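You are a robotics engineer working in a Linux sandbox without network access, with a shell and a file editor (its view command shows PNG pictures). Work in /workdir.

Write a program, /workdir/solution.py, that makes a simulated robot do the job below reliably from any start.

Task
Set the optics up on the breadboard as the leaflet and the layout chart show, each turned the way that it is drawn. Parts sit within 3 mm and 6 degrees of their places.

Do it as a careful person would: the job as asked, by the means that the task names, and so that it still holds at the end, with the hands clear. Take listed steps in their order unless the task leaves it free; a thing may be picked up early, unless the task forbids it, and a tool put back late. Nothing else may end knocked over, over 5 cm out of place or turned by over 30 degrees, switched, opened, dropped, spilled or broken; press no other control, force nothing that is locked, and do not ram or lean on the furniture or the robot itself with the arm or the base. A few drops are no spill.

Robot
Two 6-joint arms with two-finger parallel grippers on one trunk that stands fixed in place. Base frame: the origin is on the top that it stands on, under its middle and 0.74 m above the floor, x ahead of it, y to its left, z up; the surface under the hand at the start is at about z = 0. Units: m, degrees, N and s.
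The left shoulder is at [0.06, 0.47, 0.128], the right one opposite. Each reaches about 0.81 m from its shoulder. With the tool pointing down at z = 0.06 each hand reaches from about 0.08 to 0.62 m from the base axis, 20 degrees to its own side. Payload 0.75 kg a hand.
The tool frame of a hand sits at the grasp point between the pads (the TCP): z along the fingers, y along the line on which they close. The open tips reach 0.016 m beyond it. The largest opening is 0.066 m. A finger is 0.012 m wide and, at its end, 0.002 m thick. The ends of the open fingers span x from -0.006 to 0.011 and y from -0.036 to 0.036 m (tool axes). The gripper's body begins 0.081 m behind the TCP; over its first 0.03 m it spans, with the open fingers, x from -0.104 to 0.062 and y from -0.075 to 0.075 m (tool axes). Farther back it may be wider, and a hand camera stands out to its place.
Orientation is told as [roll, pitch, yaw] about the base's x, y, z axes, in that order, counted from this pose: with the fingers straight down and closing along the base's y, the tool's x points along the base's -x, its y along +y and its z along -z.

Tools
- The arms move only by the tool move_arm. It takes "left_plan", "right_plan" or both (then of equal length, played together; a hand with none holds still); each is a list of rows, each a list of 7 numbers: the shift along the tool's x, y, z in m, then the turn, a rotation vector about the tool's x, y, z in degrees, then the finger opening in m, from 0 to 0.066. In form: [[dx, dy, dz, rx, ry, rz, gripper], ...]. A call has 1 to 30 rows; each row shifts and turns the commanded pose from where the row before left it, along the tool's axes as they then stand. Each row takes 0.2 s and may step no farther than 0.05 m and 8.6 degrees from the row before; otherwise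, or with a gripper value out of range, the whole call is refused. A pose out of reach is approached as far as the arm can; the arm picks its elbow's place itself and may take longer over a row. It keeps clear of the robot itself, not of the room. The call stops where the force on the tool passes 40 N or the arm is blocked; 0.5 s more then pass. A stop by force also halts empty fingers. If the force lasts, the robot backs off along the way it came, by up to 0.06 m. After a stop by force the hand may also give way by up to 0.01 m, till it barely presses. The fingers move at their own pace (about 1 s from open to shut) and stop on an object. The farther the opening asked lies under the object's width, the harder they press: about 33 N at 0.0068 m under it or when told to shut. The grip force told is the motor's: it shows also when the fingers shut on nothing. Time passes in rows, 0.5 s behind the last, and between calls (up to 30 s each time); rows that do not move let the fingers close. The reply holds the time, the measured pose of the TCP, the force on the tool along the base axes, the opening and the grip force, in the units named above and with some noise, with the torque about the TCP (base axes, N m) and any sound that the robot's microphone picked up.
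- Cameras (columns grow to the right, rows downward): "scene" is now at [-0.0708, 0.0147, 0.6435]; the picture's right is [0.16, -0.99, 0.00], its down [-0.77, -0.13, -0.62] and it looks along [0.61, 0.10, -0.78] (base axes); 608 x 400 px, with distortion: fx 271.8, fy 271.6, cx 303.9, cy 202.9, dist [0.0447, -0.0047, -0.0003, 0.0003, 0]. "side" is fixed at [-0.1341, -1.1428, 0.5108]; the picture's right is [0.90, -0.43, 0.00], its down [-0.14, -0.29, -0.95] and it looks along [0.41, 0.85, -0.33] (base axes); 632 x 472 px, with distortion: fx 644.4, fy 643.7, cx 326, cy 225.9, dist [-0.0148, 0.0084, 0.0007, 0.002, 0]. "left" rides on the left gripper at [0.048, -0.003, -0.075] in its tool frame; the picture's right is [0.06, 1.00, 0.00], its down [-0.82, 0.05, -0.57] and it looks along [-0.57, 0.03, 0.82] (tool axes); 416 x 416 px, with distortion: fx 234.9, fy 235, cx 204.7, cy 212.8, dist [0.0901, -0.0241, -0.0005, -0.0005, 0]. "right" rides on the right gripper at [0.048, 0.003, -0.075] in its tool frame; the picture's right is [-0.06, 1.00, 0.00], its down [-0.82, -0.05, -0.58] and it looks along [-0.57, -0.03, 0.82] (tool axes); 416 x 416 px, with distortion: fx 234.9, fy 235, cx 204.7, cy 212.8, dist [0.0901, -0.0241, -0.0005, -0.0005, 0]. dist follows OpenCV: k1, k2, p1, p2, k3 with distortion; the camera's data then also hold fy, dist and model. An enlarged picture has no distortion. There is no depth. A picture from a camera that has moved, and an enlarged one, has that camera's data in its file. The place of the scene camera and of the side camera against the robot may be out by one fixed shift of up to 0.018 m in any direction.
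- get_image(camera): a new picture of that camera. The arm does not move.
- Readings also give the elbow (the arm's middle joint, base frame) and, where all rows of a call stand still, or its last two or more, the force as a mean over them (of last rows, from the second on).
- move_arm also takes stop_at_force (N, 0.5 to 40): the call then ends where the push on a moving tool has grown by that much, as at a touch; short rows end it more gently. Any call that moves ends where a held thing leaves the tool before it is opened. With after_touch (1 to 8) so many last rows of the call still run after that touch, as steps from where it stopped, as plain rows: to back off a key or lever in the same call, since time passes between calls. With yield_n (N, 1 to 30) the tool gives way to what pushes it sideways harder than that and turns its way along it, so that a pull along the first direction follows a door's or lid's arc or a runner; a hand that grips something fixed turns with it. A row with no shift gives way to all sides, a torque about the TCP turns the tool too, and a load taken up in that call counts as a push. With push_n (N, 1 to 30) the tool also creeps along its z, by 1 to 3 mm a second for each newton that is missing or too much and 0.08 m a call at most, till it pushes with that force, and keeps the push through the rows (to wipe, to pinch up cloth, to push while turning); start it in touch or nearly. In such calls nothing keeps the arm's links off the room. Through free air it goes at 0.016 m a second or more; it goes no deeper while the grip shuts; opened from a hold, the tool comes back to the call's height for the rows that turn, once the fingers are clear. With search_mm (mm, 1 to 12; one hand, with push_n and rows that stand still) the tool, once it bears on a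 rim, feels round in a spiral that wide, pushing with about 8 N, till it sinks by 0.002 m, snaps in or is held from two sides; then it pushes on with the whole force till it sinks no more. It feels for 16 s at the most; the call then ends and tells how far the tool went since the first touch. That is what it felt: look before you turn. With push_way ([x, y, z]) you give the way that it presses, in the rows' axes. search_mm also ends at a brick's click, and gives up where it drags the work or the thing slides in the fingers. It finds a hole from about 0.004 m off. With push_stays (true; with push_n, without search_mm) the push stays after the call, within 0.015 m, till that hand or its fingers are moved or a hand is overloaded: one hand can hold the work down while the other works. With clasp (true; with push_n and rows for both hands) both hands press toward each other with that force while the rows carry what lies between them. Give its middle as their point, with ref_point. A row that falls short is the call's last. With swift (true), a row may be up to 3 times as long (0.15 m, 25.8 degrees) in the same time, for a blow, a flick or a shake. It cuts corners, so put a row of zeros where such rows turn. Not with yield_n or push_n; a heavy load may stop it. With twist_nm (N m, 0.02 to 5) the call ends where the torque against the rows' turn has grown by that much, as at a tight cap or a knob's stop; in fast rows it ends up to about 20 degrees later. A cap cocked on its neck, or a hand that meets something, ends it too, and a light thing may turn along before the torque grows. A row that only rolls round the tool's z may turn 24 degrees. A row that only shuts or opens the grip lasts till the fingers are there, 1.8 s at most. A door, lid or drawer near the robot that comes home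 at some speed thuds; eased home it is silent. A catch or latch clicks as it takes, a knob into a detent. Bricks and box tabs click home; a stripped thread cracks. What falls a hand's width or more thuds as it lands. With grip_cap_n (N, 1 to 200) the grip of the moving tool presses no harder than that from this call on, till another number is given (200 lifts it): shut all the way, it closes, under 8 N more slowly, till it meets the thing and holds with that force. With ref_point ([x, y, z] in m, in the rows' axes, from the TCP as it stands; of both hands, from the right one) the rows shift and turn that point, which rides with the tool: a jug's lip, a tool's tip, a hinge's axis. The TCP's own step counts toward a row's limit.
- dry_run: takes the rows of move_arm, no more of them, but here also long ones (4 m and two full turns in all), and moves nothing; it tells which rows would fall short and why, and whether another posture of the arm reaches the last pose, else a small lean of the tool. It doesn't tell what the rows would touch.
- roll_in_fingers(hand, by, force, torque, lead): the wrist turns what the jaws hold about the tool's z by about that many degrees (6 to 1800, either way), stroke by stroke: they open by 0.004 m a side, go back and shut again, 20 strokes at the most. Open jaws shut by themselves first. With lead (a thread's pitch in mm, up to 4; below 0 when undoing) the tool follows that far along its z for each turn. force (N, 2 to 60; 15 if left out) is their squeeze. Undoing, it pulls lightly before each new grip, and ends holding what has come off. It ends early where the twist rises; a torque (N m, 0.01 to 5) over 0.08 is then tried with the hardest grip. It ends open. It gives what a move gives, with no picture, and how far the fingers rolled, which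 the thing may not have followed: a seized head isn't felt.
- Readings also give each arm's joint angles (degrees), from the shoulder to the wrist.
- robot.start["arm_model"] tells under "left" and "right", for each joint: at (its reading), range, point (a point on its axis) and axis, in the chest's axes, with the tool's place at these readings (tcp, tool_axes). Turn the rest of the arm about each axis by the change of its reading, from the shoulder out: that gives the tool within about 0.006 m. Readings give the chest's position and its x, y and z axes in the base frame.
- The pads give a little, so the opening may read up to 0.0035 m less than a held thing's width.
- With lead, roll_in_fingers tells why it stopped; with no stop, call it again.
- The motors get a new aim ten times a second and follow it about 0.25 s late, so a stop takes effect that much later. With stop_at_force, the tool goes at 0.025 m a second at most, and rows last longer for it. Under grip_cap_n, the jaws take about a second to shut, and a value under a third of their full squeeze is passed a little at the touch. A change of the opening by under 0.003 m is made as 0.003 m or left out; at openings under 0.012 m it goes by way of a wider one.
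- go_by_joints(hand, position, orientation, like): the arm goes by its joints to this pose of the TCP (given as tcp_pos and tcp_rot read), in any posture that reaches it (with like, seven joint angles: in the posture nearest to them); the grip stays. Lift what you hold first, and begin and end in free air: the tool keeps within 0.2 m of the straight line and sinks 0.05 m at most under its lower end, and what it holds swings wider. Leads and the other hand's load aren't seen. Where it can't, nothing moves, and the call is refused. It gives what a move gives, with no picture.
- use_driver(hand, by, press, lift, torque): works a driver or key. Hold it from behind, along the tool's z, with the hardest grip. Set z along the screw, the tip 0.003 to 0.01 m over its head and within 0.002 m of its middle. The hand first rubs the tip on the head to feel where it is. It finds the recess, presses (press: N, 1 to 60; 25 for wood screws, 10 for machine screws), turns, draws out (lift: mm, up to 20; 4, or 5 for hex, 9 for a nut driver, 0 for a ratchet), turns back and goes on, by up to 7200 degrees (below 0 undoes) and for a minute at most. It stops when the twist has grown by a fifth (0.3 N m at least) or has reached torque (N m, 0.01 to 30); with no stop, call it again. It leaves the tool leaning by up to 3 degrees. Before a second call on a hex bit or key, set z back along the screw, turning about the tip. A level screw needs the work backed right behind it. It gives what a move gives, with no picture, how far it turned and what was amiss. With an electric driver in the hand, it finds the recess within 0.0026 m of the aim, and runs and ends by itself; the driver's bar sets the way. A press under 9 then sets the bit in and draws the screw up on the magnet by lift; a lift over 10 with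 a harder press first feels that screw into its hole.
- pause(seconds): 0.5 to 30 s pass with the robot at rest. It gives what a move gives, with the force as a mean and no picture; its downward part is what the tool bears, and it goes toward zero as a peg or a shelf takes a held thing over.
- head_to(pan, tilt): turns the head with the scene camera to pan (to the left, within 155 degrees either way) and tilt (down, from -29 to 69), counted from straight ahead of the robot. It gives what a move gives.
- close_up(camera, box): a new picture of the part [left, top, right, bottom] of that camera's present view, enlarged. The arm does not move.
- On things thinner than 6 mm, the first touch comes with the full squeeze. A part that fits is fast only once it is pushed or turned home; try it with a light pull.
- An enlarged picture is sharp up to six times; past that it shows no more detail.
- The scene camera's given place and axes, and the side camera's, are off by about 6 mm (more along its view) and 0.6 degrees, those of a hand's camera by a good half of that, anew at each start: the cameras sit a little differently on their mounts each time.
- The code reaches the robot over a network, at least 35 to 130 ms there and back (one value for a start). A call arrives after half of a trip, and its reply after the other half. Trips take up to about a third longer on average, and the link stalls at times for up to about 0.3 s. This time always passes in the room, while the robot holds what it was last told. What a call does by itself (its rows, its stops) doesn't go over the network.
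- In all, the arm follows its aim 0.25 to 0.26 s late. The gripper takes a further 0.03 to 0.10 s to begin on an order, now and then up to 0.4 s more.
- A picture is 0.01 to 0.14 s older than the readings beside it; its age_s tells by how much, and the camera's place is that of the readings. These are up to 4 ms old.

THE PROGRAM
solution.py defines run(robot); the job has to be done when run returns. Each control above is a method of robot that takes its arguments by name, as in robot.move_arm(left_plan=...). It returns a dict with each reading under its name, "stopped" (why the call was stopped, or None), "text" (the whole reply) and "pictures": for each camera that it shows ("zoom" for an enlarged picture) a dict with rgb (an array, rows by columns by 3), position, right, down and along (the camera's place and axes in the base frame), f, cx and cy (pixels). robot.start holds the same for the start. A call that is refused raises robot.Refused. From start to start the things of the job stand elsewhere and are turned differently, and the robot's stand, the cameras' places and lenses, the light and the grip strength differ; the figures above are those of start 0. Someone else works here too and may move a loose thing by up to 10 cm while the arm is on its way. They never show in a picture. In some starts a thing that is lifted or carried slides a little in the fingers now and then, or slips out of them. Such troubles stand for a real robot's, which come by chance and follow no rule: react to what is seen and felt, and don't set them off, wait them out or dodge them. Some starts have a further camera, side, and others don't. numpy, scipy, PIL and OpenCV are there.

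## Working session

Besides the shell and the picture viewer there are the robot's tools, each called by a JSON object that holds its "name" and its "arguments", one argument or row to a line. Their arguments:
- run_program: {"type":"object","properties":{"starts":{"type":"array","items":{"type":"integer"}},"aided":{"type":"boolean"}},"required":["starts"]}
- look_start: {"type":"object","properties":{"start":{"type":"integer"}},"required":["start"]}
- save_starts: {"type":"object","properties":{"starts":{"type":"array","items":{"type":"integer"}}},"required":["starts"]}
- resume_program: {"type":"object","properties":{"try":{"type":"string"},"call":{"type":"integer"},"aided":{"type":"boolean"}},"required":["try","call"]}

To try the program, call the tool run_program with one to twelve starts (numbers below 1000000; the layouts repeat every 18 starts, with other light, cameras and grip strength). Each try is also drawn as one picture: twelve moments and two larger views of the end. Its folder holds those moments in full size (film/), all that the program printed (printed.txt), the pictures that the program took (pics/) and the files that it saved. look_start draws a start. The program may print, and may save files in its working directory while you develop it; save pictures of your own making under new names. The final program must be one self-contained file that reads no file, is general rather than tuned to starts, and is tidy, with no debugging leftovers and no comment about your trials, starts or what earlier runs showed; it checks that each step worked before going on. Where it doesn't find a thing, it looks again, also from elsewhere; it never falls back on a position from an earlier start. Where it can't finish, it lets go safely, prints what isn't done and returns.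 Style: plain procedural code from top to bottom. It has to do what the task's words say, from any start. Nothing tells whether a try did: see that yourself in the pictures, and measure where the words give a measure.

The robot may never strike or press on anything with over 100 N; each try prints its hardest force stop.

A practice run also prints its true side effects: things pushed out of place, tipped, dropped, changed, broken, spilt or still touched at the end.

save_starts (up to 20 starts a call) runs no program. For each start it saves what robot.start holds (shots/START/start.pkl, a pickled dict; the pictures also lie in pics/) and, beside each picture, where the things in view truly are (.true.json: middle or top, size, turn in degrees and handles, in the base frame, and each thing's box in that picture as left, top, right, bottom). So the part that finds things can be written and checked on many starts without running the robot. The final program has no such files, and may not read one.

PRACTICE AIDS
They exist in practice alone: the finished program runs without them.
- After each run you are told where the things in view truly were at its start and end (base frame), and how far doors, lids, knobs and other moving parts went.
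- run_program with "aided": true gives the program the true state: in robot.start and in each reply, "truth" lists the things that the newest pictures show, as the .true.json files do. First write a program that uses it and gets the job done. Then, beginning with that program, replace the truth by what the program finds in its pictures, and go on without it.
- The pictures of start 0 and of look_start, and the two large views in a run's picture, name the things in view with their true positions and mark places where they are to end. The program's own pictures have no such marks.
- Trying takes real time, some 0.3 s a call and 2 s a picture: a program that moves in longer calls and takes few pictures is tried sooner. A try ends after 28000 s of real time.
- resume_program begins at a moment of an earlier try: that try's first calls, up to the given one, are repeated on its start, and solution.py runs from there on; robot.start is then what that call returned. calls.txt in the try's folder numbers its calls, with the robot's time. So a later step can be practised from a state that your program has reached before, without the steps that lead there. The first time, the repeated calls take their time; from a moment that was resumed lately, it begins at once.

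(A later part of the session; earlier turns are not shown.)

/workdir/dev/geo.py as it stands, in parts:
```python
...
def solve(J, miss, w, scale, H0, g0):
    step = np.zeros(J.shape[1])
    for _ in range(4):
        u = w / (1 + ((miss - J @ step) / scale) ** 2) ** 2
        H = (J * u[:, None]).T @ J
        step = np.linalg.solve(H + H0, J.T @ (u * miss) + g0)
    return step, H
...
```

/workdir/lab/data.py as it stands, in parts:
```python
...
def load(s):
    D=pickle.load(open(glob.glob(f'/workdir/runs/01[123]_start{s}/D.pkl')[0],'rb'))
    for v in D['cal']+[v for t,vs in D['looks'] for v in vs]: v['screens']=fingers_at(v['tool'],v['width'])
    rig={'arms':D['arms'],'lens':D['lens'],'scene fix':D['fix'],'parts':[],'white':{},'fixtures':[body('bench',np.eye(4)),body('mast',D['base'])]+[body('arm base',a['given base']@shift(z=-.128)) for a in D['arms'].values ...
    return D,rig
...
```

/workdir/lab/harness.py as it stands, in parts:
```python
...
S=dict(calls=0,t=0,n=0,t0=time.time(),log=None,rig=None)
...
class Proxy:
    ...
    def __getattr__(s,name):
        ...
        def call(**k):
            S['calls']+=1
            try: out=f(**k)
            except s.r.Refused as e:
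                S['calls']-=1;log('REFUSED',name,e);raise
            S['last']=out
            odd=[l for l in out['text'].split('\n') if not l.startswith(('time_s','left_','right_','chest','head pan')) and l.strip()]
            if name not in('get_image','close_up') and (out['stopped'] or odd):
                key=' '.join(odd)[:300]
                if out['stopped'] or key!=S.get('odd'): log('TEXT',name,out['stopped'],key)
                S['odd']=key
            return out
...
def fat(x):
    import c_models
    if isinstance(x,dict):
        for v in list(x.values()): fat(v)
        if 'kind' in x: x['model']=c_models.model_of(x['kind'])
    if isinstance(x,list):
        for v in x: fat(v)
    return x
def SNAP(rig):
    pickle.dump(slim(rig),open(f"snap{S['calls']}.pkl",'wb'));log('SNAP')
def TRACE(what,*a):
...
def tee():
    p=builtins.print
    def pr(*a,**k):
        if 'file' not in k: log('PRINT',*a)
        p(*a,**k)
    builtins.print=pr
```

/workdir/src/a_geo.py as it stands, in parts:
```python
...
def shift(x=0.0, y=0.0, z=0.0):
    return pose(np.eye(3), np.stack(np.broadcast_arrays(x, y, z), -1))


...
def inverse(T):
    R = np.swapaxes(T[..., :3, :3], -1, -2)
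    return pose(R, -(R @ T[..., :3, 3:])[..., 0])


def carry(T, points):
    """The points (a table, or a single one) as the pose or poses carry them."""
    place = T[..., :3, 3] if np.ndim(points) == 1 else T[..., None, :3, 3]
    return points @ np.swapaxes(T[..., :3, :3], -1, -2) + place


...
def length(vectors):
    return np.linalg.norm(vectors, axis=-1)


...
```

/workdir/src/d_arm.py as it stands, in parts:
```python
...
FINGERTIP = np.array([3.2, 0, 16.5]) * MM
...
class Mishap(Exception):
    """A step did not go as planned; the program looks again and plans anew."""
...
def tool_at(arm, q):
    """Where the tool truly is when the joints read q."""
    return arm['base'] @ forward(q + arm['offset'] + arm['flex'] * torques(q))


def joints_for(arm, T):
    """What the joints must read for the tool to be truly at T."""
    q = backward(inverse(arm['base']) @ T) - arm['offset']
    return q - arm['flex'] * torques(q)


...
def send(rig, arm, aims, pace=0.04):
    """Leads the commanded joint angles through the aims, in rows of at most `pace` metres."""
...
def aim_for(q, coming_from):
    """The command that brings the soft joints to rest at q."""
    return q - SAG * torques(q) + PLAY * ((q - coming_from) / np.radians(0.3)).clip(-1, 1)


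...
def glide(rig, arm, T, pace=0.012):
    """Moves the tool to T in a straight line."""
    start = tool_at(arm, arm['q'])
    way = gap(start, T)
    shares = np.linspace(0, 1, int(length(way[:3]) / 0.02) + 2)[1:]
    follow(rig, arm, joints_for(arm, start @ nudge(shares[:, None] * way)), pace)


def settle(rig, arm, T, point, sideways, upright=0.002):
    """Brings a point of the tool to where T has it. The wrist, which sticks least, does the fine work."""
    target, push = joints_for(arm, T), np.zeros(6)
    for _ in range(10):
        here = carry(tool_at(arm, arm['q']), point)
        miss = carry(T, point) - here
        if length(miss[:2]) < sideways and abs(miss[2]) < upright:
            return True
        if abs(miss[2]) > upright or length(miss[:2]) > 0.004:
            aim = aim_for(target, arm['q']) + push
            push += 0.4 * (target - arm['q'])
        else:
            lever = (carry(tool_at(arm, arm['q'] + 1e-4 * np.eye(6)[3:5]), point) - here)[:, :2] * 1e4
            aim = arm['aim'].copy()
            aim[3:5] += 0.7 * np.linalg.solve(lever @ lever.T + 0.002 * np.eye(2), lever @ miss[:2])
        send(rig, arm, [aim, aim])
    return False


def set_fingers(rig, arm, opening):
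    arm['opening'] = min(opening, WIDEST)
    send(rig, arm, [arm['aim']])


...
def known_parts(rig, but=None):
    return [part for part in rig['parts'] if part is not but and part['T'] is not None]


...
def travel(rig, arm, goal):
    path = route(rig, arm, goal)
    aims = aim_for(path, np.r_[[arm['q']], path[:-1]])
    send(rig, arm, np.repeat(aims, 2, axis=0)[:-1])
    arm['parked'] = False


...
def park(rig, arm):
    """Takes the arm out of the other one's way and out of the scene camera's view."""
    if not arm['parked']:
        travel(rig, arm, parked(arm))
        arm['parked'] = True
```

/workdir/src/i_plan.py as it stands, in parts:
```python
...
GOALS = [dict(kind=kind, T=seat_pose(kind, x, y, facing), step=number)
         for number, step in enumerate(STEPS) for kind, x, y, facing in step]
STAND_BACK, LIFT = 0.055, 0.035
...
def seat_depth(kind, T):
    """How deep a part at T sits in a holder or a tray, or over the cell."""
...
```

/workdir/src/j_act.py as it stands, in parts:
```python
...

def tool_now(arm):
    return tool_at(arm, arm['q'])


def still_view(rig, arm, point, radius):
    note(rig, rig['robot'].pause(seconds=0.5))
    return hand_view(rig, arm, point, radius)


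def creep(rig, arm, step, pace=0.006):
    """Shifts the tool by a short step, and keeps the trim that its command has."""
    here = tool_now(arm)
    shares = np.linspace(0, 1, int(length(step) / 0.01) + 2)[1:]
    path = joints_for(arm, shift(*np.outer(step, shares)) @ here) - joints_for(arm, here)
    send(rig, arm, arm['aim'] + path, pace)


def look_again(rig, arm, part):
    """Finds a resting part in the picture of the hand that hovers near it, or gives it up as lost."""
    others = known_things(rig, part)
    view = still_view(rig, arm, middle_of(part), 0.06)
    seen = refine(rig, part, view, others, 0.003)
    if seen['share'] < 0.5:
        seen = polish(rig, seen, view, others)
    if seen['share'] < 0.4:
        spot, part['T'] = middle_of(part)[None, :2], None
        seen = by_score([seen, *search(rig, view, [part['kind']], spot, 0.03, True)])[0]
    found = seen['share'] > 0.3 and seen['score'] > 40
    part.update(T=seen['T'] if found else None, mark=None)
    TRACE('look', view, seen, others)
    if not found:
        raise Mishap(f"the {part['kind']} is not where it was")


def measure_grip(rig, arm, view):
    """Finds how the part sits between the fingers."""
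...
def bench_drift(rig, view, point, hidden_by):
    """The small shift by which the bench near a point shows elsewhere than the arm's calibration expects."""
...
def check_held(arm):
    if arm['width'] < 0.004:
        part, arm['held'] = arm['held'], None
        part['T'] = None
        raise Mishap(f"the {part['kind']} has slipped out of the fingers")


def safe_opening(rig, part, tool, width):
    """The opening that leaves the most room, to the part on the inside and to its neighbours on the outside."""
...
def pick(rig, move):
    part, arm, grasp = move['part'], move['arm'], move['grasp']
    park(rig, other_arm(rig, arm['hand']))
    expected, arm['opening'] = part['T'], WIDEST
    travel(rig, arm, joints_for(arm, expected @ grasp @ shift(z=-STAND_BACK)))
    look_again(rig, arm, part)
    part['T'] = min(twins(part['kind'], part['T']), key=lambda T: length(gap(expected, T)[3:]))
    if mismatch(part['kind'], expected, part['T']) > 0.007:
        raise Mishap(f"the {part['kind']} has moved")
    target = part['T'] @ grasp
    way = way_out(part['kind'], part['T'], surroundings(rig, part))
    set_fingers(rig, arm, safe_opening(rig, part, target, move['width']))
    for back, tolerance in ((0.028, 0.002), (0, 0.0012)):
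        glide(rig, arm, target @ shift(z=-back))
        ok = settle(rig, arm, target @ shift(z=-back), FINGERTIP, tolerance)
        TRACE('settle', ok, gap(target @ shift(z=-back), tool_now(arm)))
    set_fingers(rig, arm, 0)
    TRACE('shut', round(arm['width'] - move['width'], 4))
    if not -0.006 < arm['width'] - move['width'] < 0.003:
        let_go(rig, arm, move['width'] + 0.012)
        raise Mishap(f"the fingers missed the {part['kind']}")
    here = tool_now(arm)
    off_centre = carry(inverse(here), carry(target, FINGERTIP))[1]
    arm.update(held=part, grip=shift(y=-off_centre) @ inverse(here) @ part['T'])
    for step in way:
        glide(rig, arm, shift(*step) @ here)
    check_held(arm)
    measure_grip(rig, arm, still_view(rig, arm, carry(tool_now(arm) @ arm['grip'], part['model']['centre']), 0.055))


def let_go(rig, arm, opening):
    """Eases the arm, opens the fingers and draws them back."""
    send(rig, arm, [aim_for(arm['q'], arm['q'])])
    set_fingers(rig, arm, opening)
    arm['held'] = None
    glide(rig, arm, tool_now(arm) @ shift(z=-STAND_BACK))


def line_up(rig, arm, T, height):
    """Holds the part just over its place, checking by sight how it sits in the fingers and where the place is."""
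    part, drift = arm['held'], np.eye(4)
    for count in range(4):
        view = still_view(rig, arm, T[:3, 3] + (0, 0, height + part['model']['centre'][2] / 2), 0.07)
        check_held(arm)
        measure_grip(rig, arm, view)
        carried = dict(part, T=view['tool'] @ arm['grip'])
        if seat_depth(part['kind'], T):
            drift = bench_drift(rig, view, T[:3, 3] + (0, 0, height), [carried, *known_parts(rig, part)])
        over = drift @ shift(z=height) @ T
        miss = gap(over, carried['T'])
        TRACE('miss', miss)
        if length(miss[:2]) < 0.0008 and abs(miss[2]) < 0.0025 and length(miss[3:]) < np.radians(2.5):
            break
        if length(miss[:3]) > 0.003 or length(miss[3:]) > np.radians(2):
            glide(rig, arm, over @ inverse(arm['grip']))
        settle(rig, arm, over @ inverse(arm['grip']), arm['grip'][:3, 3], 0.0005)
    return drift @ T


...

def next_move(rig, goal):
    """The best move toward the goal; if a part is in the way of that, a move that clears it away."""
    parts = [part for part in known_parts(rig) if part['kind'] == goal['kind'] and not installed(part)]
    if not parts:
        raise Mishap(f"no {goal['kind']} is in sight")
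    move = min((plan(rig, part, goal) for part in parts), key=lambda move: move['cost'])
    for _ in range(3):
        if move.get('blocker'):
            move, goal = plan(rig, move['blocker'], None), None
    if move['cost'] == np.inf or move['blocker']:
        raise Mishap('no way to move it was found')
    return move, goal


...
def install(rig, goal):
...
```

{"name": "run_program", "arguments": {
  "starts": [0]
}}

```text
start 0: the program ran to its end; ended at 578 s after 464 calls; force stops 0; side effects: none; picture: runs/013_start0/film.png
truly, at the start (base frame, m): fibre collimator middle [0.379, -0.032, 0.052], turned -23.0 degrees; half-wave plate middle [0.205, 0.525, 0.041], turned -62.0 degrees; brass iris middle [0.353, 0.075, 0.057], turned -178.0 degrees; silver mirror middle [0.426, 0.281, 0.017], turned -103.0 degrees; silver mirror middle [0.285, -0.158, 0.026], turned 1.0 degrees; silver mirror middle [0.269, 0.277, 0.017], turned -85.0 degrees; quarter-wave plate middle [0.329, -0.303, 0.049], turned 116.0 degrees; focusing lens middle [0.486, 0.1, 0.053], turned 65.0 degrees; red photodiode middle [0.176, 0.095, 0.047], turned 114.0 degrees; beam dump middle [0.495, -0.196, 0.039], turned 98.0 degrees; optical isolator middle [0.262, -0.36, 0.013], turned 167.0 degrees; splitter cube middle [0.279, 0.492, 0.015], turned 65.0 degrees; vapour cell middle [0.485, -0.389, 0.014], turned 71.0 degrees; magnetic shield middle [0.409, 0.504, 0.017], turned -114.0 degrees; filter block middle [0.531, -0.268, 0.018], turned 66.0 degrees; layout chart middle [0.669, -0.175, 0.133], turned -90.0 degrees
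truly, at the end (base frame, m): fibre collimator middle [0.46, 0.219, 0.06], turned 0.0 degrees; half-wave plate middle [0.46, 0.08, 0.061], turned 1.0 degrees; brass iris middle [0.46, 0.01, 0.065], turned 0.0 degrees; silver mirror middle [0.426, 0.281, 0.017], turned -103.0 degrees; silver mirror middle [0.285, -0.158, 0.026], turned 1.0 degrees; silver mirror middle [0.269, 0.277, 0.017], turned -85.0 degrees; quarter-wave plate middle [0.329, -0.303, 0.049], turned 116.0 degrees; focusing lens middle [0.272, 0.32, 0.057], turned 91.0 degrees; red photodiode middle [0.176, 0.095, 0.047], turned 114.0 degrees; beam dump middle [0.495, -0.196, 0.039], turned 98.0 degrees; optical isolator middle [0.46, 0.15, 0.083], turned -90.0 degrees; splitter cube middle [0.279, 0.492, 0.015], turned 65.0 degrees; vapour cell middle [0.485, -0.389, 0.014], turned 71.0 degrees; magnetic shield middle [0.409, 0.504, 0.017], turned -114.0 degrees; filter block middle [0.531, -0.268, 0.018], turned 66.0 degrees
```

```bash
cd /workdir; cat runs/013_start0/log.txt | cut -c1-200
```

```text
[2 1s] TEXT move_arm None left joints allow a turn about the tool's z of: [160.0, -180.0]
[4 2s] TEXT move_arm None right joints allow a turn about the tool's z of: [180.0, -160.0]
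[30 16s] TEXT move_arm None left joints allow a turn about the tool's z of: [180.0, -160.0]
[33 18s] TEXT move_arm None left joints allow a turn about the tool's z of: [80.0, -260.0]
[36 20s] TEXT move_arm None left joints allow a turn about the tool's z of: [40.0, -300.0]
[39 21s] TEXT move_arm None left joints allow a turn about the tool's z of: [130.0, -220.0]
[42 23s] TEXT move_arm None left joints allow a turn about the tool's z of: [220.0, -130.0]
[45 25s] TEXT move_arm None left joints allow a turn about the tool's z of: [280.0, -60.0]
[48 26s] TEXT move_arm None left joints allow a turn about the tool's z of: [190.0, -160.0]
[51 28s] TEXT move_arm None left joints allow a turn about the tool's z of: [250.0, -90.0]
[54 30s] TEXT move_arm None left joints allow a turn about the tool's z of: [160.0, -180.0]
[55 31s] TEXT move_arm None right joints allow a turn about the tool's z of: [160.0, -180.0]
[58 33s] TEXT move_arm None right joints allow a turn about the tool's z of: [250.0, -90.0]
[61 35s] TEXT move_arm None right joints allow a turn about the tool's z of: [290.0, -50.0]
[64 37s] TEXT move_arm None right joints allow a turn about the tool's z of: [210.0, -140.0]
[67 39s] TEXT move_arm None right joints allow a turn about the tool's z of: [110.0, -230.0]
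[70 40s] TEXT move_arm None right joints allow a turn about the tool's z of: [50.0, -290.0]
[73 42s] TEXT move_arm None right joints allow a turn about the tool's z of: [140.0, -200.0]
[76 44s] TEXT move_arm None right joints allow a turn about the tool's z of: [90.0, -260.0]
[79 46s] TEXT move_arm None right joints allow a turn about the tool's z of: [180.0, -160.0]
[80 56s] TEXT move_arm None right joints allow a turn about the tool's z of: [160.0, -190.0]
[82 57s] exam isolator share 0.78 score 258 [ -97.8 -409.8   12.6    1.     1.   258.1]
[83 58s] TEXT move_arm None right joints allow a turn about the tool's z of: [180.0, -160.0]
[84 58s] TEXT move_arm None left joints allow a turn about the tool's z of: [140.0, -200.0]
[86 59s] exam splitter cube share 0.86 score 248 [-81.1 441.7  14.1   1.    1.  253.7]
[87 59s] TEXT move_arm None left joints allow a turn about the tool's z of: [160.0, -180.0]
[88 60s] TEXT move_arm None right joints allow a turn about the tool's z of: [220.0, -120.0]
[90 61s] exam filter share 0.48 score 119 [ 170.3 -318.1   17.5    1.     1.   198.2]
[91 62s] TEXT move_arm None right joints allow a turn about the tool's z of: [180.0, -160.0]
[92 62s] TEXT move_arm None left joints allow a turn about the tool's z of: [150.0, -190.0]
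[94 64s] exam half-wave plate share 0.66 score 87 [-154.9  475.1   40.     1.     1.   190.1]
[95 65s] TEXT move_arm None left joints allow a turn about the tool's z of: [240.0, -100.0]
[97 67s] exam quarter-wave plate share 0.67 score 121 [ -30.4 -353.3   47.7    1.     1.   177.7]
[98 67s] TEXT move_arm None left joints allow a turn about the tool's z of: [260.0, -80.0]
[100 68s] exam photodiode share 0.77 score 188 [-182.8   46.1   45.9    1.     1.   166.8]
[103 70s] exam fibre collimator share 0.55 score 137 [ 18.6 -81.3  52.3   1.    1.  165.6]
[104 71s] TEXT move_arm None left joints allow a turn about the tool's z of: [270.0, -70.0]
[106 72s] exam iris share 0.58 score 98 [-6.8 25.1 57.2  1.   1.  67.4]
[109 112s] exam shield share 0.88 score 331 [ 48.  454.2  15.3   1.    1.  346. ]
[110 113s] TEXT move_arm None left joints allow a turn about the tool's z of: [290.0, -60.0]
[113 116s] TEXT move_arm None left joints allow a turn about the tool's z of: [330.0, -20.0]
[115 117s] exam beam dump share 0.67 score 305 [ 134.6 -245.7   39.4    2.     1.   342.7]
[116 118s] TEXT move_arm None left joints allow a turn about the tool's z of: [330.0, -10.0]
[119 122s] TEXT move_arm None left joints allow a turn about the tool's z of: [280.0, -70.0]
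[121 125s] exam mirror share 0.60 score 264 [ -75.2 -207.3   26.8    2.    -0.4  242.5]
[122 127s] TEXT move_arm None left joints allow a turn about the tool's z of: [250.0, -90.0]
[125 131s] TEXT move_arm None left joints allow a turn about the tool's z of: [230.0, -110.0]
[127 134s] exam mirror share 0.47 score 188 [-91.3 227.   17.7   2.   -0.  230.1]
[128 134s] TEXT move_arm None left joints allow a turn about the tool's z of: [240.0, -100.0]
[131 138s] TEXT move_arm None left joints allow a turn about the tool's z of: [260.0, -90.0]
[133 141s] exam mirror share 0.60 score 254 [ 66.4 231.   17.7   2.   -0.  205. ]
[134 142s] TEXT move_arm None left joints allow a turn about the tool's z of: [290.0, -50.0]
[136 143s] exam lens share 0.64 score 74 [125.6  49.8  52.9   1.    1.  148.4]
[137 144s] TEXT move_arm None left joints allow a turn about the tool's z of: [160.0, -180.0]
[138 145s] TEXT move_arm None right joints allow a turn about the tool's z of: [210.0, -130.0]
[140 146s] exam vapour cell share 0.68 score 135 [ 123.9 -438.5   12.6    1.     1.   107. ]
[140 146s] lost []
[140 146s] SNAP
[140 146s] MOVE iris left cost 2.5/1 w37 tilt 22>22 from [-6.9 25.  12.6] up1.00 to [100. -40.  19.] up1.00
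[141 146s] TEXT move_arm None right joints allow a turn about the tool's z of: [180.0, -160.0]
[142 148s] TEXT move_arm None left joints allow a turn about the tool's z of: [130.0, -210.0]
[144 148s] look iris share 0.63 score 165
[146 149s] settle True [ 0.2 -0.3  1.4  0.1  0.2  0.1]
[147 149s] settle True [-0.4  1.1  1.1  0.   0.1 -0.2]
[148 149s] shut -0.0011
[152 151s] grip iris share 0.61 score 152 [ 0.3 -0.8 -0.1 -0.8  0.3 -0.1]
[152 151s] CARRY iris left cost 2.1/1 w36 tilt 21>21 from [-6.5 24.5 12.7] up1.00 to [100. -40.  19.] up1.00
[153 153s] TEXT move_arm None left joints allow a turn about the tool's z of: [310.0, -30.0]
[155 154s] grip iris share 0.64 score 154 [ 0.1 -3.8  0.  -3.6 -0.1 -0.1]
[155 154s] bench bench share 0.68 score 0 [-0.2  0.3  0.5  0.   0.   0. ]
[155 154s] miss [-0.2 -3.9 27.8 -3.4 -0.2 -0.1]
[168 158s] grip iris share 0.63 score 151 [-0.2 -0.1 -0.1 -0.1  0.2  0. ]
[168 158s] bench bench share 0.70 score 0 [-0.4  0.3  0.6  0.   0.   0. ]
[168 158s] miss [ 0.2  0.  -1.1  0.  -0.   0.1]
[169 159s] TEXT move_arm None left joints allow a turn about the tool's z of: [320.0, -30.0]
[169 159s] down [-0.1 -0.6 20.6 -0.2  0.2 -0.3]
[170 159s] down [ 0.1 -0.1  7.7 -0.4  0.5 -0.7]
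[171 160s] down [-0.2 -0.4  1.2 -0.5  0.6 -0.6]
[172 160s] down [-0.2 -0.5  1.2 -0.8  0.7 -0.3]
[177 162s] look iris share 0.63 score 153
[177 162s] placed [ 0.6  0.2  0.9  0.   0.2 -0.2]
[177 162s] SNAP
[177 164s] MOVE lens left cost 2.1/1 w37 tilt 15>15 from [125.5  50.   12.6] up1.00 to [-88.  270.   13.9] up1.00
[178 165s] TEXT move_arm None left joints allow a turn about the tool's z of: [190.0, -150.0]
[180 165s] look lens share 0.67 score 141
[183 166s] settle True [-0.3 -0.7  0.1 -0.  -0.1 -0.2]
[187 168s] settle True [ 0.   0.  -0.7 -0.  -0.3 -0. ]
[188 168s] shut -0.0003
[192 170s] grip lens share 0.62 score 118 [ 2.6 -1.3  0.8 -1.2 -1.  -0. ]
[192 170s] CARRY lens left cost 2.0/1 w37 tilt 14>14 from [126.4  50.5  13. ] up1.00 to [-88.  270.   13.9] up1.00
[193 172s] TEXT move_arm None left joints allow a turn about the tool's z of: [220.0, -120.0]
[195 173s] grip lens share 0.63 score 132 [-0.1 -0.2 -0.2 -0.3  0.3  0.1]
[195 173s] bench bench share 0.59 score 0 [ 0.5  0.3 -0.1  0.   0.   0. ]
[195 173s] miss [-3.3 -1.2 27.1 -0.4  0.3  0.3]
[208 177s] grip lens share 0.61 score 129 [-0.1 -0.1  0.1 -0.3  0.1 -0.5]
[208 177s] bench bench share 0.56 score 0 [ 0.4  0.4 -0.   0.   0.   0. ]
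[208 177s] miss [ 0.5 -0.3  1.5 -0.1 -0.3 -0.8]
[209 178s] down [ 4.2 -3.8 24.2 -0.8 -1.1 -1.2]
[210 178s] down [14.6 -6.3 23.7 -1.8 -3.3 -1.6]
[213 179s] grip lens share 0.63 score 138 [-4.6  0.2  1.4  0.3  4.  -0.6]
[213 179s] bench bench share 0.59 score 0 [ 0.4  0.4 -0.1  0.   0.   0. ]
[213 179s] miss [-6.8 -1.   8.4  0.3  4.1 -0.6]
[214 180s] TEXT move_arm None left joints allow a turn about the tool's z of: [230.0, -120.0]
[215 180s] TEXT move_arm None left joints allow a turn about the tool's z of: [230.0, -110.0]
[216 181s] TEXT move_arm None left joints allow a turn about the tool's z of: [230.0, -120.0]
[217 181s] TEXT move_arm None left joints allow a turn about the tool's z of: [230.0, -110.0]
[218 181s] TEXT move_arm None left joints allow a turn about the tool's z of: [230.0, -120.0]
[219 182s] TEXT move_arm None left joints allow a turn about the tool's z of: [230.0, -110.0]
[220 182s] TEXT move_arm None left joints allow a turn about the tool's z of: [230.0, -120.0]
[226 184s] grip lens share 0.63 score 124 [-0.2 -0.3  0.  -0.3  0.3 -0.2]
[226 184s] bench bench share 0.59 score 0 [ 0.2  0.3 -0.   0.   0.   0. ]
[226 184s] miss [-1.  -0.5  1.2 -0.2 -0.2 -0.3]
[229 186s] grip lens share 0.61 score 122 [-0.   0.  -0.1  0.1  0.1  0.5]
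[229 186s] bench bench share 0.59 score 0 [ 0.4  0.3 -0.2  0.   0.   0. ]
[229 186s] miss [-0.8 -0.2  1.1 -0.1 -0.1 -0. ]
[232 187s] grip lens share 0.61 score 123 [-0.  -0.  -0.1 -0.   0.1  0.1]
[232 187s] bench bench share 0.59 score 0 [ 0.3  0.4 -0.1  0.   0.   0. ]
[232 187s] miss [-0.7 -0.2  1.1 -0.1 -0.   0.1]
[233 187s] TEXT move_arm None left joints allow a turn about the tool's z of: [230.0, -110.0]
[233 187s] down [ 3.5  0.2 22.3 -0.3 -1.  -0.1]
[234 188s] down [ 4.1  0.5  8.2 -0.1 -1.1 -0.6]
[235 188s] down [ 5.1 -0.2  2.5 -0.3 -1.4 -0.5]
[236 189s] down [ 6.4 -1.7  1.9 -0.8 -1.8 -0.4]
[241 191s] look lens share 0.66 score 119
[241 191s] placed [-0.2  0.5  1.7  0.1  0.   1.5]
[241 191s] SNAP
[241 191s] MOVE half-wave plate left cost 2.1/1 w37 tilt 15>15 from [-155.   475.    -0.3] up1.00 to [100.  30.  19.] up1.00
[242 192s] TEXT move_arm None left joints allow a turn about the tool's z of: [180.0, -170.0]
[244 192s] look half-wave plate share 0.78 score 97
[246 193s] settle True [ 1.5 -0.7  1.   0.2  0.4 -0.2]
[249 194s] settle True [-0.7  0.   0.8 -0.1 -0.2 -0.1]
[250 194s] shut -0.0003
[254 196s] grip half-wave plate share 0.69 score 130 [ 0.1  0.2 -1.4  0.1 -0.  -0. ]
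[254 196s] CARRY half-wave plate left cost 2.0/1 w37 tilt 15>15 from [-155.2  474.9   -0.5] up1.00 to [100.  30.  19.] up1.00
[255 199s] TEXT move_arm None left joints allow a turn about the tool's z of: [300.0, -40.0]
[257 200s] grip half-wave plate share 0.66 score 116 [ 0.2 -0.1 -0.  -0.  -0.  -0.1]
[257 200s] bench bench share 0.59 score 0 [-0.5  0.3  1.   0.   0.   0. ]
[257 200s] miss [-3.   2.4 25.1  0.5 -0.1 -0.3]
[264 203s] grip half-wave plate share 0.41 score 76 [ 1.4 -1.   0.9 -1.2 -1.7  1.3]
[264 203s] bench bench share 0.61 score 0 [-0.4  0.1  0.7  0.   0.   0. ]
[264 203s] miss [ 1.  -1.7  1.8 -1.4 -1.9  1.1]
[265 203s] TEXT move_arm None left joints allow a turn about the tool's z of: [300.0, -50.0]
[268 205s] grip half-wave plate share 0.72 score 119 [-1.3  1.  -0.6  1.1  1.7 -1.2]
[268 205s] bench bench share 0.60 score 0 [-0.4  0.4  0.9  0.   0.   0. ]
[268 205s] miss [-1.9  1.1  0.4  1.1  1.7 -1.2]
[269 205s] TEXT move_arm None left joints allow a turn about the tool's z of: [300.0, -40.0]
[281 209s] grip half-wave plate share 0.71 score 112 [-0.1  0.1 -0.2  0.   0.1  0. ]
[281 210s] bench bench share 0.63 score 0 [-0.4  0.2  0.9  0.   0.   0. ]
[281 210s] miss [-2.3 -2.4  0.5 -0.7  0.4  0.3]
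[288 212s] down [-0.  -1.2 21.9 -0.8  0.1 -0. ]
[289 213s] down [-3.6 -0.2 20.5 -0.8  1.1 -0.1]
[292 214s] grip half-wave plate share 0.67 score 114 [ 2.4 -0.9  0.  -0.8 -2.1 -0.4]
[292 214s] bench bench share 0.62 score 0 [-0.4  0.1  1.   0.   0.   0. ]
[292 214s] miss [ 2.4  1.3  3.4 -0.4 -2.4 -0.6]
[305 220s] grip half-wave plate share 0.70 score 103 [ 0.5 -0.7  0.1 -0.7 -0.4 -0. ]
[305 220s] bench bench share 0.60 score 0 [-0.4  0.3  0.9  0.   0.   0. ]
[305 220s] miss [-0.1 -1.3 -0.2 -0.8 -0.3 -0.1]
[317 224s] grip half-wave plate share 0.70 score 112 [-0.1 -0.1 -0.1 -0.1  0.1  0. ]
[317 224s] bench bench share 0.60 score 0 [-0.4  0.3  0.9  0.   0.   0. ]
[317 224s] miss [-0.1 -0.9 -0.2 -0.9 -0.2 -0.1]
[324 226s] grip half-wave plate share 0.71 score 108 [ 0.1  0.   0.   0.  -0.1 -0. ]
[324 226s] bench bench share 0.61 score 0 [-0.3  0.3  0.9  0.   0.   0. ]
[324 226s] miss [ 0.3 -0.4  0.3 -0.8 -0.5 -0.1]
[325 227s] down [-2.3 -4.  26.1 -1.7  0.1 -0.1]
[326 227s] TEXT move_arm None left joints allow a turn about the tool's z of: [300.0, -50.0]
[326 227s] down [-4.8 -5.1 22.  -2.3  1.1  0. ]
[327 228s] down [-9.2 -7.5 22.2 -3.1  2.3  0.2]
[328 228s] TEXT move_arm None left joints allow a turn about the tool's z of: [300.0, -40.0]
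[330 229s] grip half-wave plate share 0.74 score 82 [ 1.3  1.5 -0.2  1.3 -1.3 -0.1]
[330 229s] bench bench share 0.63 score 0 [-0.6  0.2  1.1  0.   0.   0. ]
[330 229s] miss [ 2.4  1.   6.3  1.4 -1.3  0. ]
[331 230s] TEXT move_arm None left joints allow a turn about the tool's z of: [300.0, -50.0]
[336 231s] TEXT move_arm None left joints allow a turn about the tool's z of: [300.0, -40.0]
[337 232s] TEXT move_arm None left joints allow a turn about the tool's z of: [300.0, -50.0]
[343 234s] grip half-wave plate share 0.71 score 84 [ 0.   0.4 -0.4  0.4  0.  -0. ]
[343 234s] bench bench share 0.63 score 0 [-0.6  0.3  1.   0.   0.   0. ]
[343 234s] miss [-0.6 -0.1 -0.4  0.4  0.2  0.2]
[344 235s] down [-1.4 -1.8 22.  -0.2  0.5  0.3]
[345 236s] down [-2.1 -1.  15.8 -0.3  0.9  0.5]
[346 236s] down [-1.9 -0.7  3.4 -0.5  0.9  0.4]
[347 236s] down [-2.1 -1.1 -0.3 -0.5  1.   0.2]
[352 238s] look half-wave plate share 0.80 score 81
[352 238s] placed [ 0.4  0.1  1.2 -0.  -0.1  0.6]
[352 238s] SNAP
[352 239s] MOVE isolator right cost 4.0/2 w26 tilt 0>0 from [ -97.8 -409.7   -0.4] up1.00 to [-220.  -50.    0.] up1.00
[353 240s] TEXT move_arm None left joints allow a turn about the tool's z of: [160.0, -180.0]
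[354 241s] TEXT move_arm None right joints allow a turn about the tool's z of: [130.0, -210.0]
[356 241s] look isolator share 0.77 score 263
[358 242s] settle True [-0.2 -0.3  1.5  0.1  0.2  0.1]
[359 242s] settle True [ 1.  -0.1  1.2 -0.   0.3 -0.1]
[360 243s] shut -0.0008
[364 245s] grip isolator share 0.74 score 247 [ 0.1 -0.1 -0.3 -0.  -0.2 -0.1]
[364 245s] CARRY isolator right cost 4.0/2 w25 tilt 0>0 from [ -97.9 -410.3   -0.1] up1.00 to [-220.  -50.    0.] up1.00
[365 248s] TEXT move_arm None right joints allow a turn about the tool's z of: [290.0, -60.0]
[366 249s] TEXT move_arm None right joints allow a turn about the tool's z of: [300.0, -40.0]
[368 250s] grip isolator share 0.71 score 153 [-0.1  0.   0.1  0.1 -0.1 -0. ]
[368 250s] miss [-1.2 -1.3 30.   0.1  0.1  0.1]
[375 253s] grip isolator share 0.71 score 144 [ 0.1  0.   0.1  0.1 -0.2  0. ]
[375 253s] miss [-0.2 -0.3 -1.   0.1 -0.1  0.1]
[376 253s] down [ 2.8  2.9  4.7  0.8 -0.8  0.1]
[381 255s] look isolator share 0.74 score 193
[381 255s] placed [ 1.6  1.2 -0.3  0.   0.   1. ]
[381 255s] SNAP
[381 255s] MOVE isolator left cost 2.0/1 w26 tilt 0>0 from [-219.3  -48.1   -0.3] up1.00 to [100.  100.   68.6] up1.00
[382 257s] TEXT move_arm None right joints allow a turn about the tool's z of: [180.0, -160.0]
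[383 259s] TEXT move_arm None left joints allow a turn about the tool's z of: [280.0, -60.0]
[385 259s] look isolator share 0.75 score 266
[389 261s] settle True [ 0.6  0.3 -1.4  0.1  0.1 -0. ]
[391 262s] settle True [ 0.6  0.7 -1.1 -0.1  0.1 -0.1]
[392 262s] shut -0.0008
[396 264s] grip isolator share 0.78 score 240 [-0.3  0.1 -0.  -0.3 -0.1 -0.3]
[396 264s] CARRY isolator left cost 2.0/1 w25 tilt 0>0 from [-218.7  -47.9   -0.1] up1.00 to [100.  100.   68.6] up1.00
[397 266s] TEXT move_arm None left joints allow a turn about the tool's z of: [120.0, -220.0]
[399 267s] grip isolator share 0.79 score 189 [-0.1  0.1  0.2  0.2  0.1 -0. ]
[399 267s] bench bench share 0.73 score 0 [-0.1 -0.1  0.7  0.   0.   0. ]
[399 267s] miss [-2.6  1.5 31.1 -0.1  0.1  0.2]
[412 272s] grip isolator share 0.81 score 191 [-0.1 -0.  -0.1 -0.1  0.2 -0. ]
[412 272s] bench bench share 0.76 score 0 [-0.  -0.2  0.8  0.   0.   0. ]
[412 272s] miss [-0.5  0.5  2.2 -0.2  0.1  0. ]
[413 273s] down [ 3.2  2.5  8.5  0.8 -0.7 -0. ]
[414 273s] down [ 4.   3.   6.2  1.3 -1.1  0. ]
[415 274s] down [ 4.7  3.7  6.2  2.  -1.7 -0. ]
[418 275s] grip isolator share 0.80 score 181 [-0.2  0.  -0.   0.1  0.6  0.1]
[418 275s] bench bench share 0.79 score 0 [-0.1 -0.   0.7  0.   0.   0. ]
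[418 275s] miss [-0.1 -1.4  6.2 -0.1  0.4  0.1]
[426 278s] grip isolator share 0.81 score 191 [ 0.1 -0.1  0.  -0.1 -0.1 -0. ]
[426 278s] bench bench share 0.75 score 0 [-0.  -0.2  0.7  0.   0.   0. ]
[426 278s] miss [-0.8  0.1 -1.8 -0.1 -0.3 -0. ]
[427 278s] down [ 0.3 -0.1  1.9  0.2 -0.5 -0.2]
[428 279s] down [ 0.6  0.2  0.7  0.3 -0.7 -0.2]
[433 280s] look isolator share 0.78 score 250
[433 280s] placed [ 0.3  0.5  1.5  0.   0.  -0.2]
[433 280s] SNAP
[433 280s] MOVE fibre collimator left cost 2.1/1 w34 tilt 15>15 from [ 19.  -80.4  13.2] up1.00 to [100. 170.  19.] up1.00
[434 282s] TEXT move_arm None left joints allow a turn about the tool's z of: [290.0, -50.0]
[436 283s] look fibre collimator share 0.72 score 144
[439 284s] settle True [ 0.6  0.5  2.  -0.3  0.2  0. ]
[444 285s] settle True [-0.6  0.4  1.6 -0.1 -0.2 -0. ]
[445 286s] shut -0.0009
[449 288s] grip fibre collimator share 0.66 score 140 [ 1.1 -0.7 -0.2 -0.5 -0.4 -0.1]
[449 288s] CARRY fibre collimator left cost 2.0/1 w33 tilt 15>15 from [ 18.9 -80.7  13.2] up1.00 to [100. 170.  19.] up1.00
[450 290s] TEXT move_arm None left joints allow a turn about the tool's z of: [280.0, -60.0]
[452 291s] grip fibre collimator share 0.61 score 97 [-0.1 -0.3 -0.2 -0.2  0.   0. ]
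[452 291s] bench bench share 0.57 score 0 [-0.4  0.4  0.6  0.   0.   0. ]
[452 291s] miss [-1.6  2.5 26.9 -0.2 -0.1  0.2]
[455 293s] grip fibre collimator share 0.63 score 105 [ 0.2  0.   0.1 -0.  -0.1 -0.1]
[455 293s] bench bench share 0.54 score 0 [-0.1  0.5  0.5  0.   0.   0. ]
[455 293s] miss [-0.1  0.1 -0.  -0.2 -0.3 -0.2]
[456 293s] down [ 0.6 -0.6 16.4  0.1 -0.5 -0.2]
[457 294s] down [ 0.4 -0.4  6.   0.5 -0.5 -0.1]
[458 294s] down [ 1.2  0.3  0.8  0.5 -0.6 -0.3]
[463 297s] look fibre collimator share 0.71 score 156
[463 297s] placed [ 0.   0.3  1.4  0.  -0.  -0.2]
[464 298s] TEXT move_arm None left joints allow a turn about the tool's z of: [160.0, -180.0]
[464 298s] SNAP
```

View /workdir/runs/013_start0/film.png

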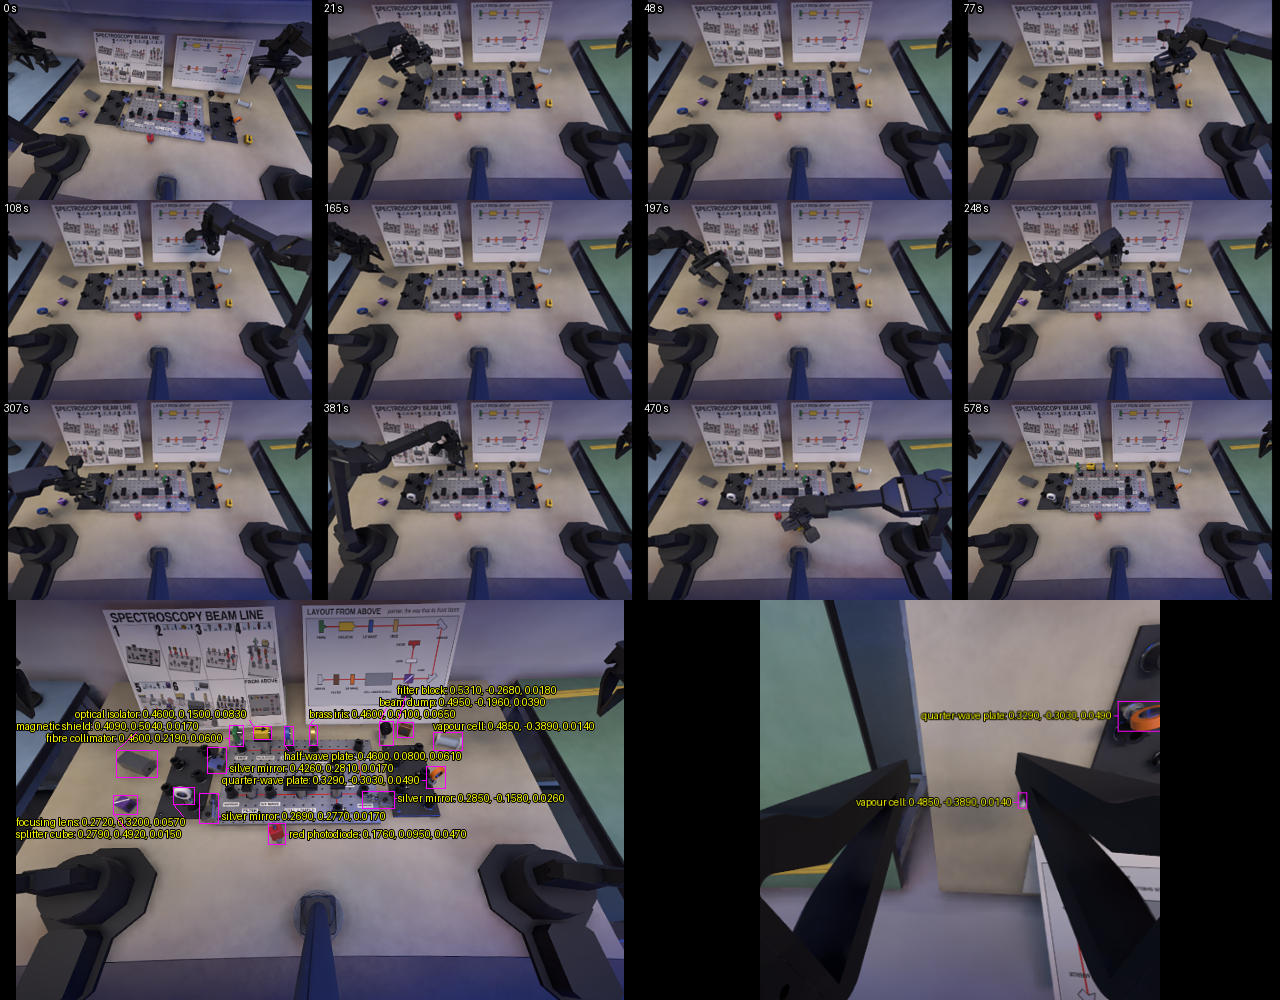

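```bash
cd /workdir; sed -n '138,146p' runs/013_start0/calls.txt | cut -c1-150; python - <<'E'
p='/workdir/lab/harness.py';s=open(p).read()
s=s.replace("'chest','head pan')) and l.strip()]","'chest','head pan')) and l.strip() and 'joints allow' not in l]")
s+='''
def restore(robot,path):
    rig=fat(pickle.load(open(path,'rb')));rig['robot']=Proxy(robot);S['calls']=int(path.split('snap')[-1][:-4]);return rig
'''
open(p,'w').write(s)
p='/workdir/src/d_arm.py';s=open(p).read()
a=s.index('def settle(');b=s.index('def set_fingers')
s=s[:a]+'''def tool_now(arm):
    return tool_at(arm, arm['q'])


def fine_turns(arm, point, target):
    """The turns of the shoulder and the two wrist joints that take a point of the tool to the target.

    Also tells how far the wrist's turns and the shoulder's turn move that point.
    """
    here = carry(tool_now(arm), point)
    levers = (carry(tool_at(arm, arm['q'] + 1e-4 * np.eye(6)[[1, 3, 4]]), point) - here) * 1e4
    turns = np.linalg.solve(levers @ levers.T + 1e-4 * np.eye(3), levers @ (target - here))
    return turns, length(turns[1:] @ levers[1:]), length(turns[0] * levers[0])


def settle(rig, arm, point, target, sideways, upright):
    """Brings a point of the tool to the target. The shoulder sets the height; the wrist, which sticks least, the rest."""
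    push = 0.0
    for _ in range(10):
        turns, aside, above = fine_turns(arm, point, target)
        TRACE('fine', np.degrees(turns).round(2).tolist(), round(aside * 1e3, 1), round(above * 1e3, 1), np.degrees(arm['aim'] - aim_for(arm['q'], arm['q'])).round(2).tolist())
        if aside < sideways and above < upright:
            return True
        aim = arm['aim'].copy()
        aim[3:5] += 0.8 * turns[1:]
        if above > upright:
            aim[1] = aim_for(arm['q'] + turns[0] * np.eye(6)[1], arm['q'])[1] + push
            push += 0.4 * turns[0]
        send(rig, arm, [aim, aim])
    return False


'''+s[b:]
open(p,'w').write(s)
p='/workdir/src/j_act.py';s=open(p).read()
s=s.replace('''def tool_now(arm):
    return tool_at(arm, arm['q'])


''','')
a=s.index('def creep(');b=s.index('def look_again')
s=s[:a]+'''def dip(rig, arm, point, target):
    """Lowers a point of the tool toward the target by the shoulder alone, which keeps it on a known arc."""
    aim = arm['aim'].copy()
    aim[1] = aim_for(arm['q'] + fine_turns(arm, point, target)[0][0] * np.eye(6)[1], arm['q'])[1]
    send(rig, arm, [aim, aim], 0.004)


'''+s[b:]
s=s.replace('''    for back, tolerance in ((0.028, 0.002), (0, 0.0012)):
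        glide(rig, arm, target @ shift(z=-back))
        ok = settle(rig, arm, target @ shift(z=-back), FINGERTIP, tolerance)
''','''    for back, sideways, upward in ((0.028, 0.002, 0.004), (0, 0.001, 0.002)):
        glide(rig, arm, target @ shift(z=-back))
        ok = settle(rig, arm, FINGERTIP, carry(target @ shift(z=-back), FINGERTIP), sideways, upward)
''')
a=s.index('def line_up(');b=s.index('def next_move')
s=s[:a]+'''def foot_of(arm):
    return (tool_now(arm) @ arm['grip'])[:3, 3]


def line_up(rig, arm, T, depth):
    """Holds the part just over its seat, checking by sight how it sits in the fingers and where the seat is."""
    part, seat = arm['held'], T
    for count in range(4):
        view = still_view(rig, arm, T[:3, 3] + (0, 0, depth + part['model']['centre'][2] / 2), 0.07)
        check_held(arm)
        measure_grip(rig, arm, view)
        carried = dict(part, T=view['tool'] @ arm['grip'])
        mouth = T[:3, 3] + (0, 0, depth)
        if depth:
            seat = bench_drift(rig, view, mouth, [carried, *known_parts(rig, part)]) @ T
        mouth = seat[:3, 3] + (0, 0, depth - 0.0005)
        over = shift(z=depth + 0.007) @ seat
        miss = gap(over, carried['T'])
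        TRACE('miss', miss, fine_turns(arm, arm['grip'][:3, 3], mouth)[1] * 1e3)
        rough = length(miss[:2]) > 0.005 or abs(miss[2]) > 0.004 or length(miss[3:]) > np.radians(2.5)
        if rough:
            glide(rig, arm, over @ inverse(arm['grip']))
        elif fine_turns(arm, arm['grip'][:3, 3], mouth)[1] < 0.0008:
            break
        settle(rig, arm, arm['grip'][:3, 3], mouth, 0.0005, 0.015)
    return seat


def lower(rig, arm, seat, depth):
    """Lowers the part through the mouth of its seat and on till it rests. Tells whether it got there."""
    foot = arm['grip'][:3, 3]
    dip(rig, arm, foot, seat[:3, 3] + (0, 0, max(depth - 0.008, -0.002)))
    TRACE('dip', gap(seat, tool_now(arm) @ arm['grip']))
    for push in (0.002, 0.005):
        left = foot_of(arm)[2] - seat[2, 3]
        if left < 0.001 or left > depth - 0.001 + 0.004 - push:
            break
        glide(rig, arm, shift(z=-push) @ seat @ inverse(arm['grip']), 0.008)
        TRACE('down', gap(seat, tool_now(arm) @ arm['grip']))
    return foot_of(arm)[2] - seat[2, 3] < 0.003


def place(rig, arm, T):
    part = arm['held']
    depth = seat_depth(part['kind'], T)
    travel(rig, arm, joints_for(arm, shift(z=depth + LIFT) @ T @ inverse(arm['grip'])))
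    for attempt in range(4):
        seat = line_up(rig, arm, T, depth)
        if lower(rig, arm, seat, depth) or not depth:
            break
        glide(rig, arm, shift(z=depth + 0.02) @ seat @ inverse(arm['grip']))
    else:
        raise Mishap(f"the {part['kind']} does not go in")
    part.update(T=T, mark=None)
    let_go(rig, arm, safe_opening(rig, part, tool_now(arm), arm['width'] + 0.001))
    look_again(rig, arm, part)
    TRACE('placed', gap(seat, part['T']))


'''+s[b:]
open(p,'w').write(s)
E
cat > solution.py <<'E'
import sys; sys.path.insert(0,'/workdir/lab')
from harness import *
from j_act import *
def run(robot):
    tee();rig=restore(robot,'/workdir/runs/013_start0/snap140.pkl')
    for goal in GOALS:
        install(rig,goal)
    for arm in rig['arms'].values(): park(rig,arm)
    SNAP(rig)
E
```

```text
138 218.8 s move_arm
139 219.8 s pause
140 219.9 s close_up
141 222.7 s move_arm
142 226.6 s move_arm
143 227.7 s pause
144 227.7 s close_up
145 228.7 s move_arm
146 229.8 s move_arm
```

{"name": "resume_program", "arguments": {
  "try": "013_start0",
  "call": 140
}}

```text
start 0: the program ran to its end; ended at 5837 s after 5762 calls; force stops 0; side effects: wj shield is still touched; picture: runs/014_start0/film.png
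truly, at the start (base frame, m): fibre collimator middle [0.379, -0.032, 0.052], turned -23.0 degrees; half-wave plate middle [0.205, 0.525, 0.041], turned -62.0 degrees; brass iris middle [0.353, 0.075, 0.057], turned -178.0 degrees; silver mirror middle [0.426, 0.281, 0.017], turned -103.0 degrees; silver mirror middle [0.285, -0.158, 0.026], turned 1.0 degrees; silver mirror middle [0.269, 0.277, 0.017], turned -85.0 degrees; quarter-wave plate middle [0.329, -0.303, 0.049], turned 116.0 degrees; focusing lens middle [0.486, 0.1, 0.053], turned 65.0 degrees; red photodiode middle [0.176, 0.095, 0.047], turned 114.0 degrees; beam dump middle [0.495, -0.196, 0.039], turned 98.0 degrees; optical isolator middle [0.262, -0.36, 0.013], turned 167.0 degrees; splitter cube middle [0.279, 0.492, 0.015], turned 65.0 degrees; vapour cell middle [0.485, -0.389, 0.014], turned 71.0 degrees; magnetic shield middle [0.409, 0.504, 0.017], turned -114.0 degrees; filter block middle [0.531, -0.268, 0.018], turned 66.0 degrees; layout chart middle [0.669, -0.175, 0.133], turned -90.0 degrees
truly, at the end (base frame, m): fibre collimator middle [0.46, 0.219, 0.06], turned 0.0 degrees; half-wave plate middle [0.316, 0.39, 0.057], turned -91.0 degrees; brass iris middle [0.46, 0.01, 0.065], turned 0.0 degrees; silver mirror middle [0.426, 0.281, 0.017], turned -103.0 degrees; silver mirror middle [0.465, -0.126, 0.062], turned -135.0 degrees; silver mirror middle [0.305, 0.233, 0.062], turned 0.0 degrees; quarter-wave plate middle [0.305, 0.124, 0.061], turned 0.0 degrees; focusing lens middle [0.36, 0.32, 0.057], turned 90.0 degrees; red photodiode middle [0.411, -0.05, 0.067], turned -89.0 degrees; beam dump middle [0.249, -0.05, 0.06], turned 91.0 degrees; optical isolator middle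 [0.46, 0.15, 0.083], turned -90.0 degrees; splitter cube middle [0.305, -0.05, 0.083], turned -90.0 degrees; vapour cell middle [0.305, 0.042, 0.083], turned 90.0 degrees; magnetic shield middle [0.288, 0.515, 0.285], turned 0.0 degrees; filter block middle [0.305, 0.174, 0.083], turned -180.0 degrees
Trouble with the iris: the left arm was stopped: stopped in row 29 (left hand): the held thing left the tool; the commanded pose is now the measured one.
Trouble with the iris: the iris has slipped out of the fingers.
Trouble with the iris: no iris is in sight.
Trouble with the half-wave plate: the half-wave plate does not go in.
Trouble with the half-wave plate: the half-wave plate does not go in.
Trouble with the half-wave plate: the half-wave plate does not go in.
Trouble with the half-wave plate: the half-wave plate does not go in.
Trouble with the half-wave plate: the half-wave plate does not go in.
Trouble with the half-wave plate: the half-wave plate does not go in.
Trouble with the half-wave plate: the half-wave plate does not go in.
Trouble with the half-wave plate: the half-wave plate does not go in.
Trouble with the half-wave plate: the half-wave plate does not go in.
Trouble with the lens: the lens does not go in.
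Trouble with the lens: the lens does not go in.
Trouble with the lens: the lens does not go in.
Trouble with the lens: the lens does not go in.
Trouble with the lens: the lens does not go in.
Trouble with the lens: the lens does not go in.
Trouble with the lens: the lens does not go in.
Trouble with the lens: the lens does not go in.
Trouble with the lens: the lens does not go in.
Trouble with the lens: the lens does not go in.
Trouble with the mirror: the mirror does not go in.
Trouble with the mirror: the mirror does not go in.
Trouble with the mirror: the mirror does not go in.
Trouble with the mirror: the mirror does not go in.
Trouble with the mirror: the mirror does not go in.
Trouble with the mirror: the mirror does not go in.
Trouble with the mirror: the mirror does not go in.
Trouble with the mirror: the mirror does not go in.
Trouble with the mirror: the mirror does not go in.
Trouble with the splitter cube: the splitter cube does not go in.
Trouble with the shield: the shield does not go in.
Trouble with the shield: the shield does not go in.
Trouble with the shield: the shield does not go in.
Trouble with the shield: the shield does not go in.
Trouble with the shield: the shield does not go in.
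Trouble with the shield: the shield does not go in.
Trouble with the shield: the shield does not go in.
Trouble with the shield: the shield does not go in.
Trouble with the shield: the shield does not go in.
Trouble with the shield: the shield does not go in.
```

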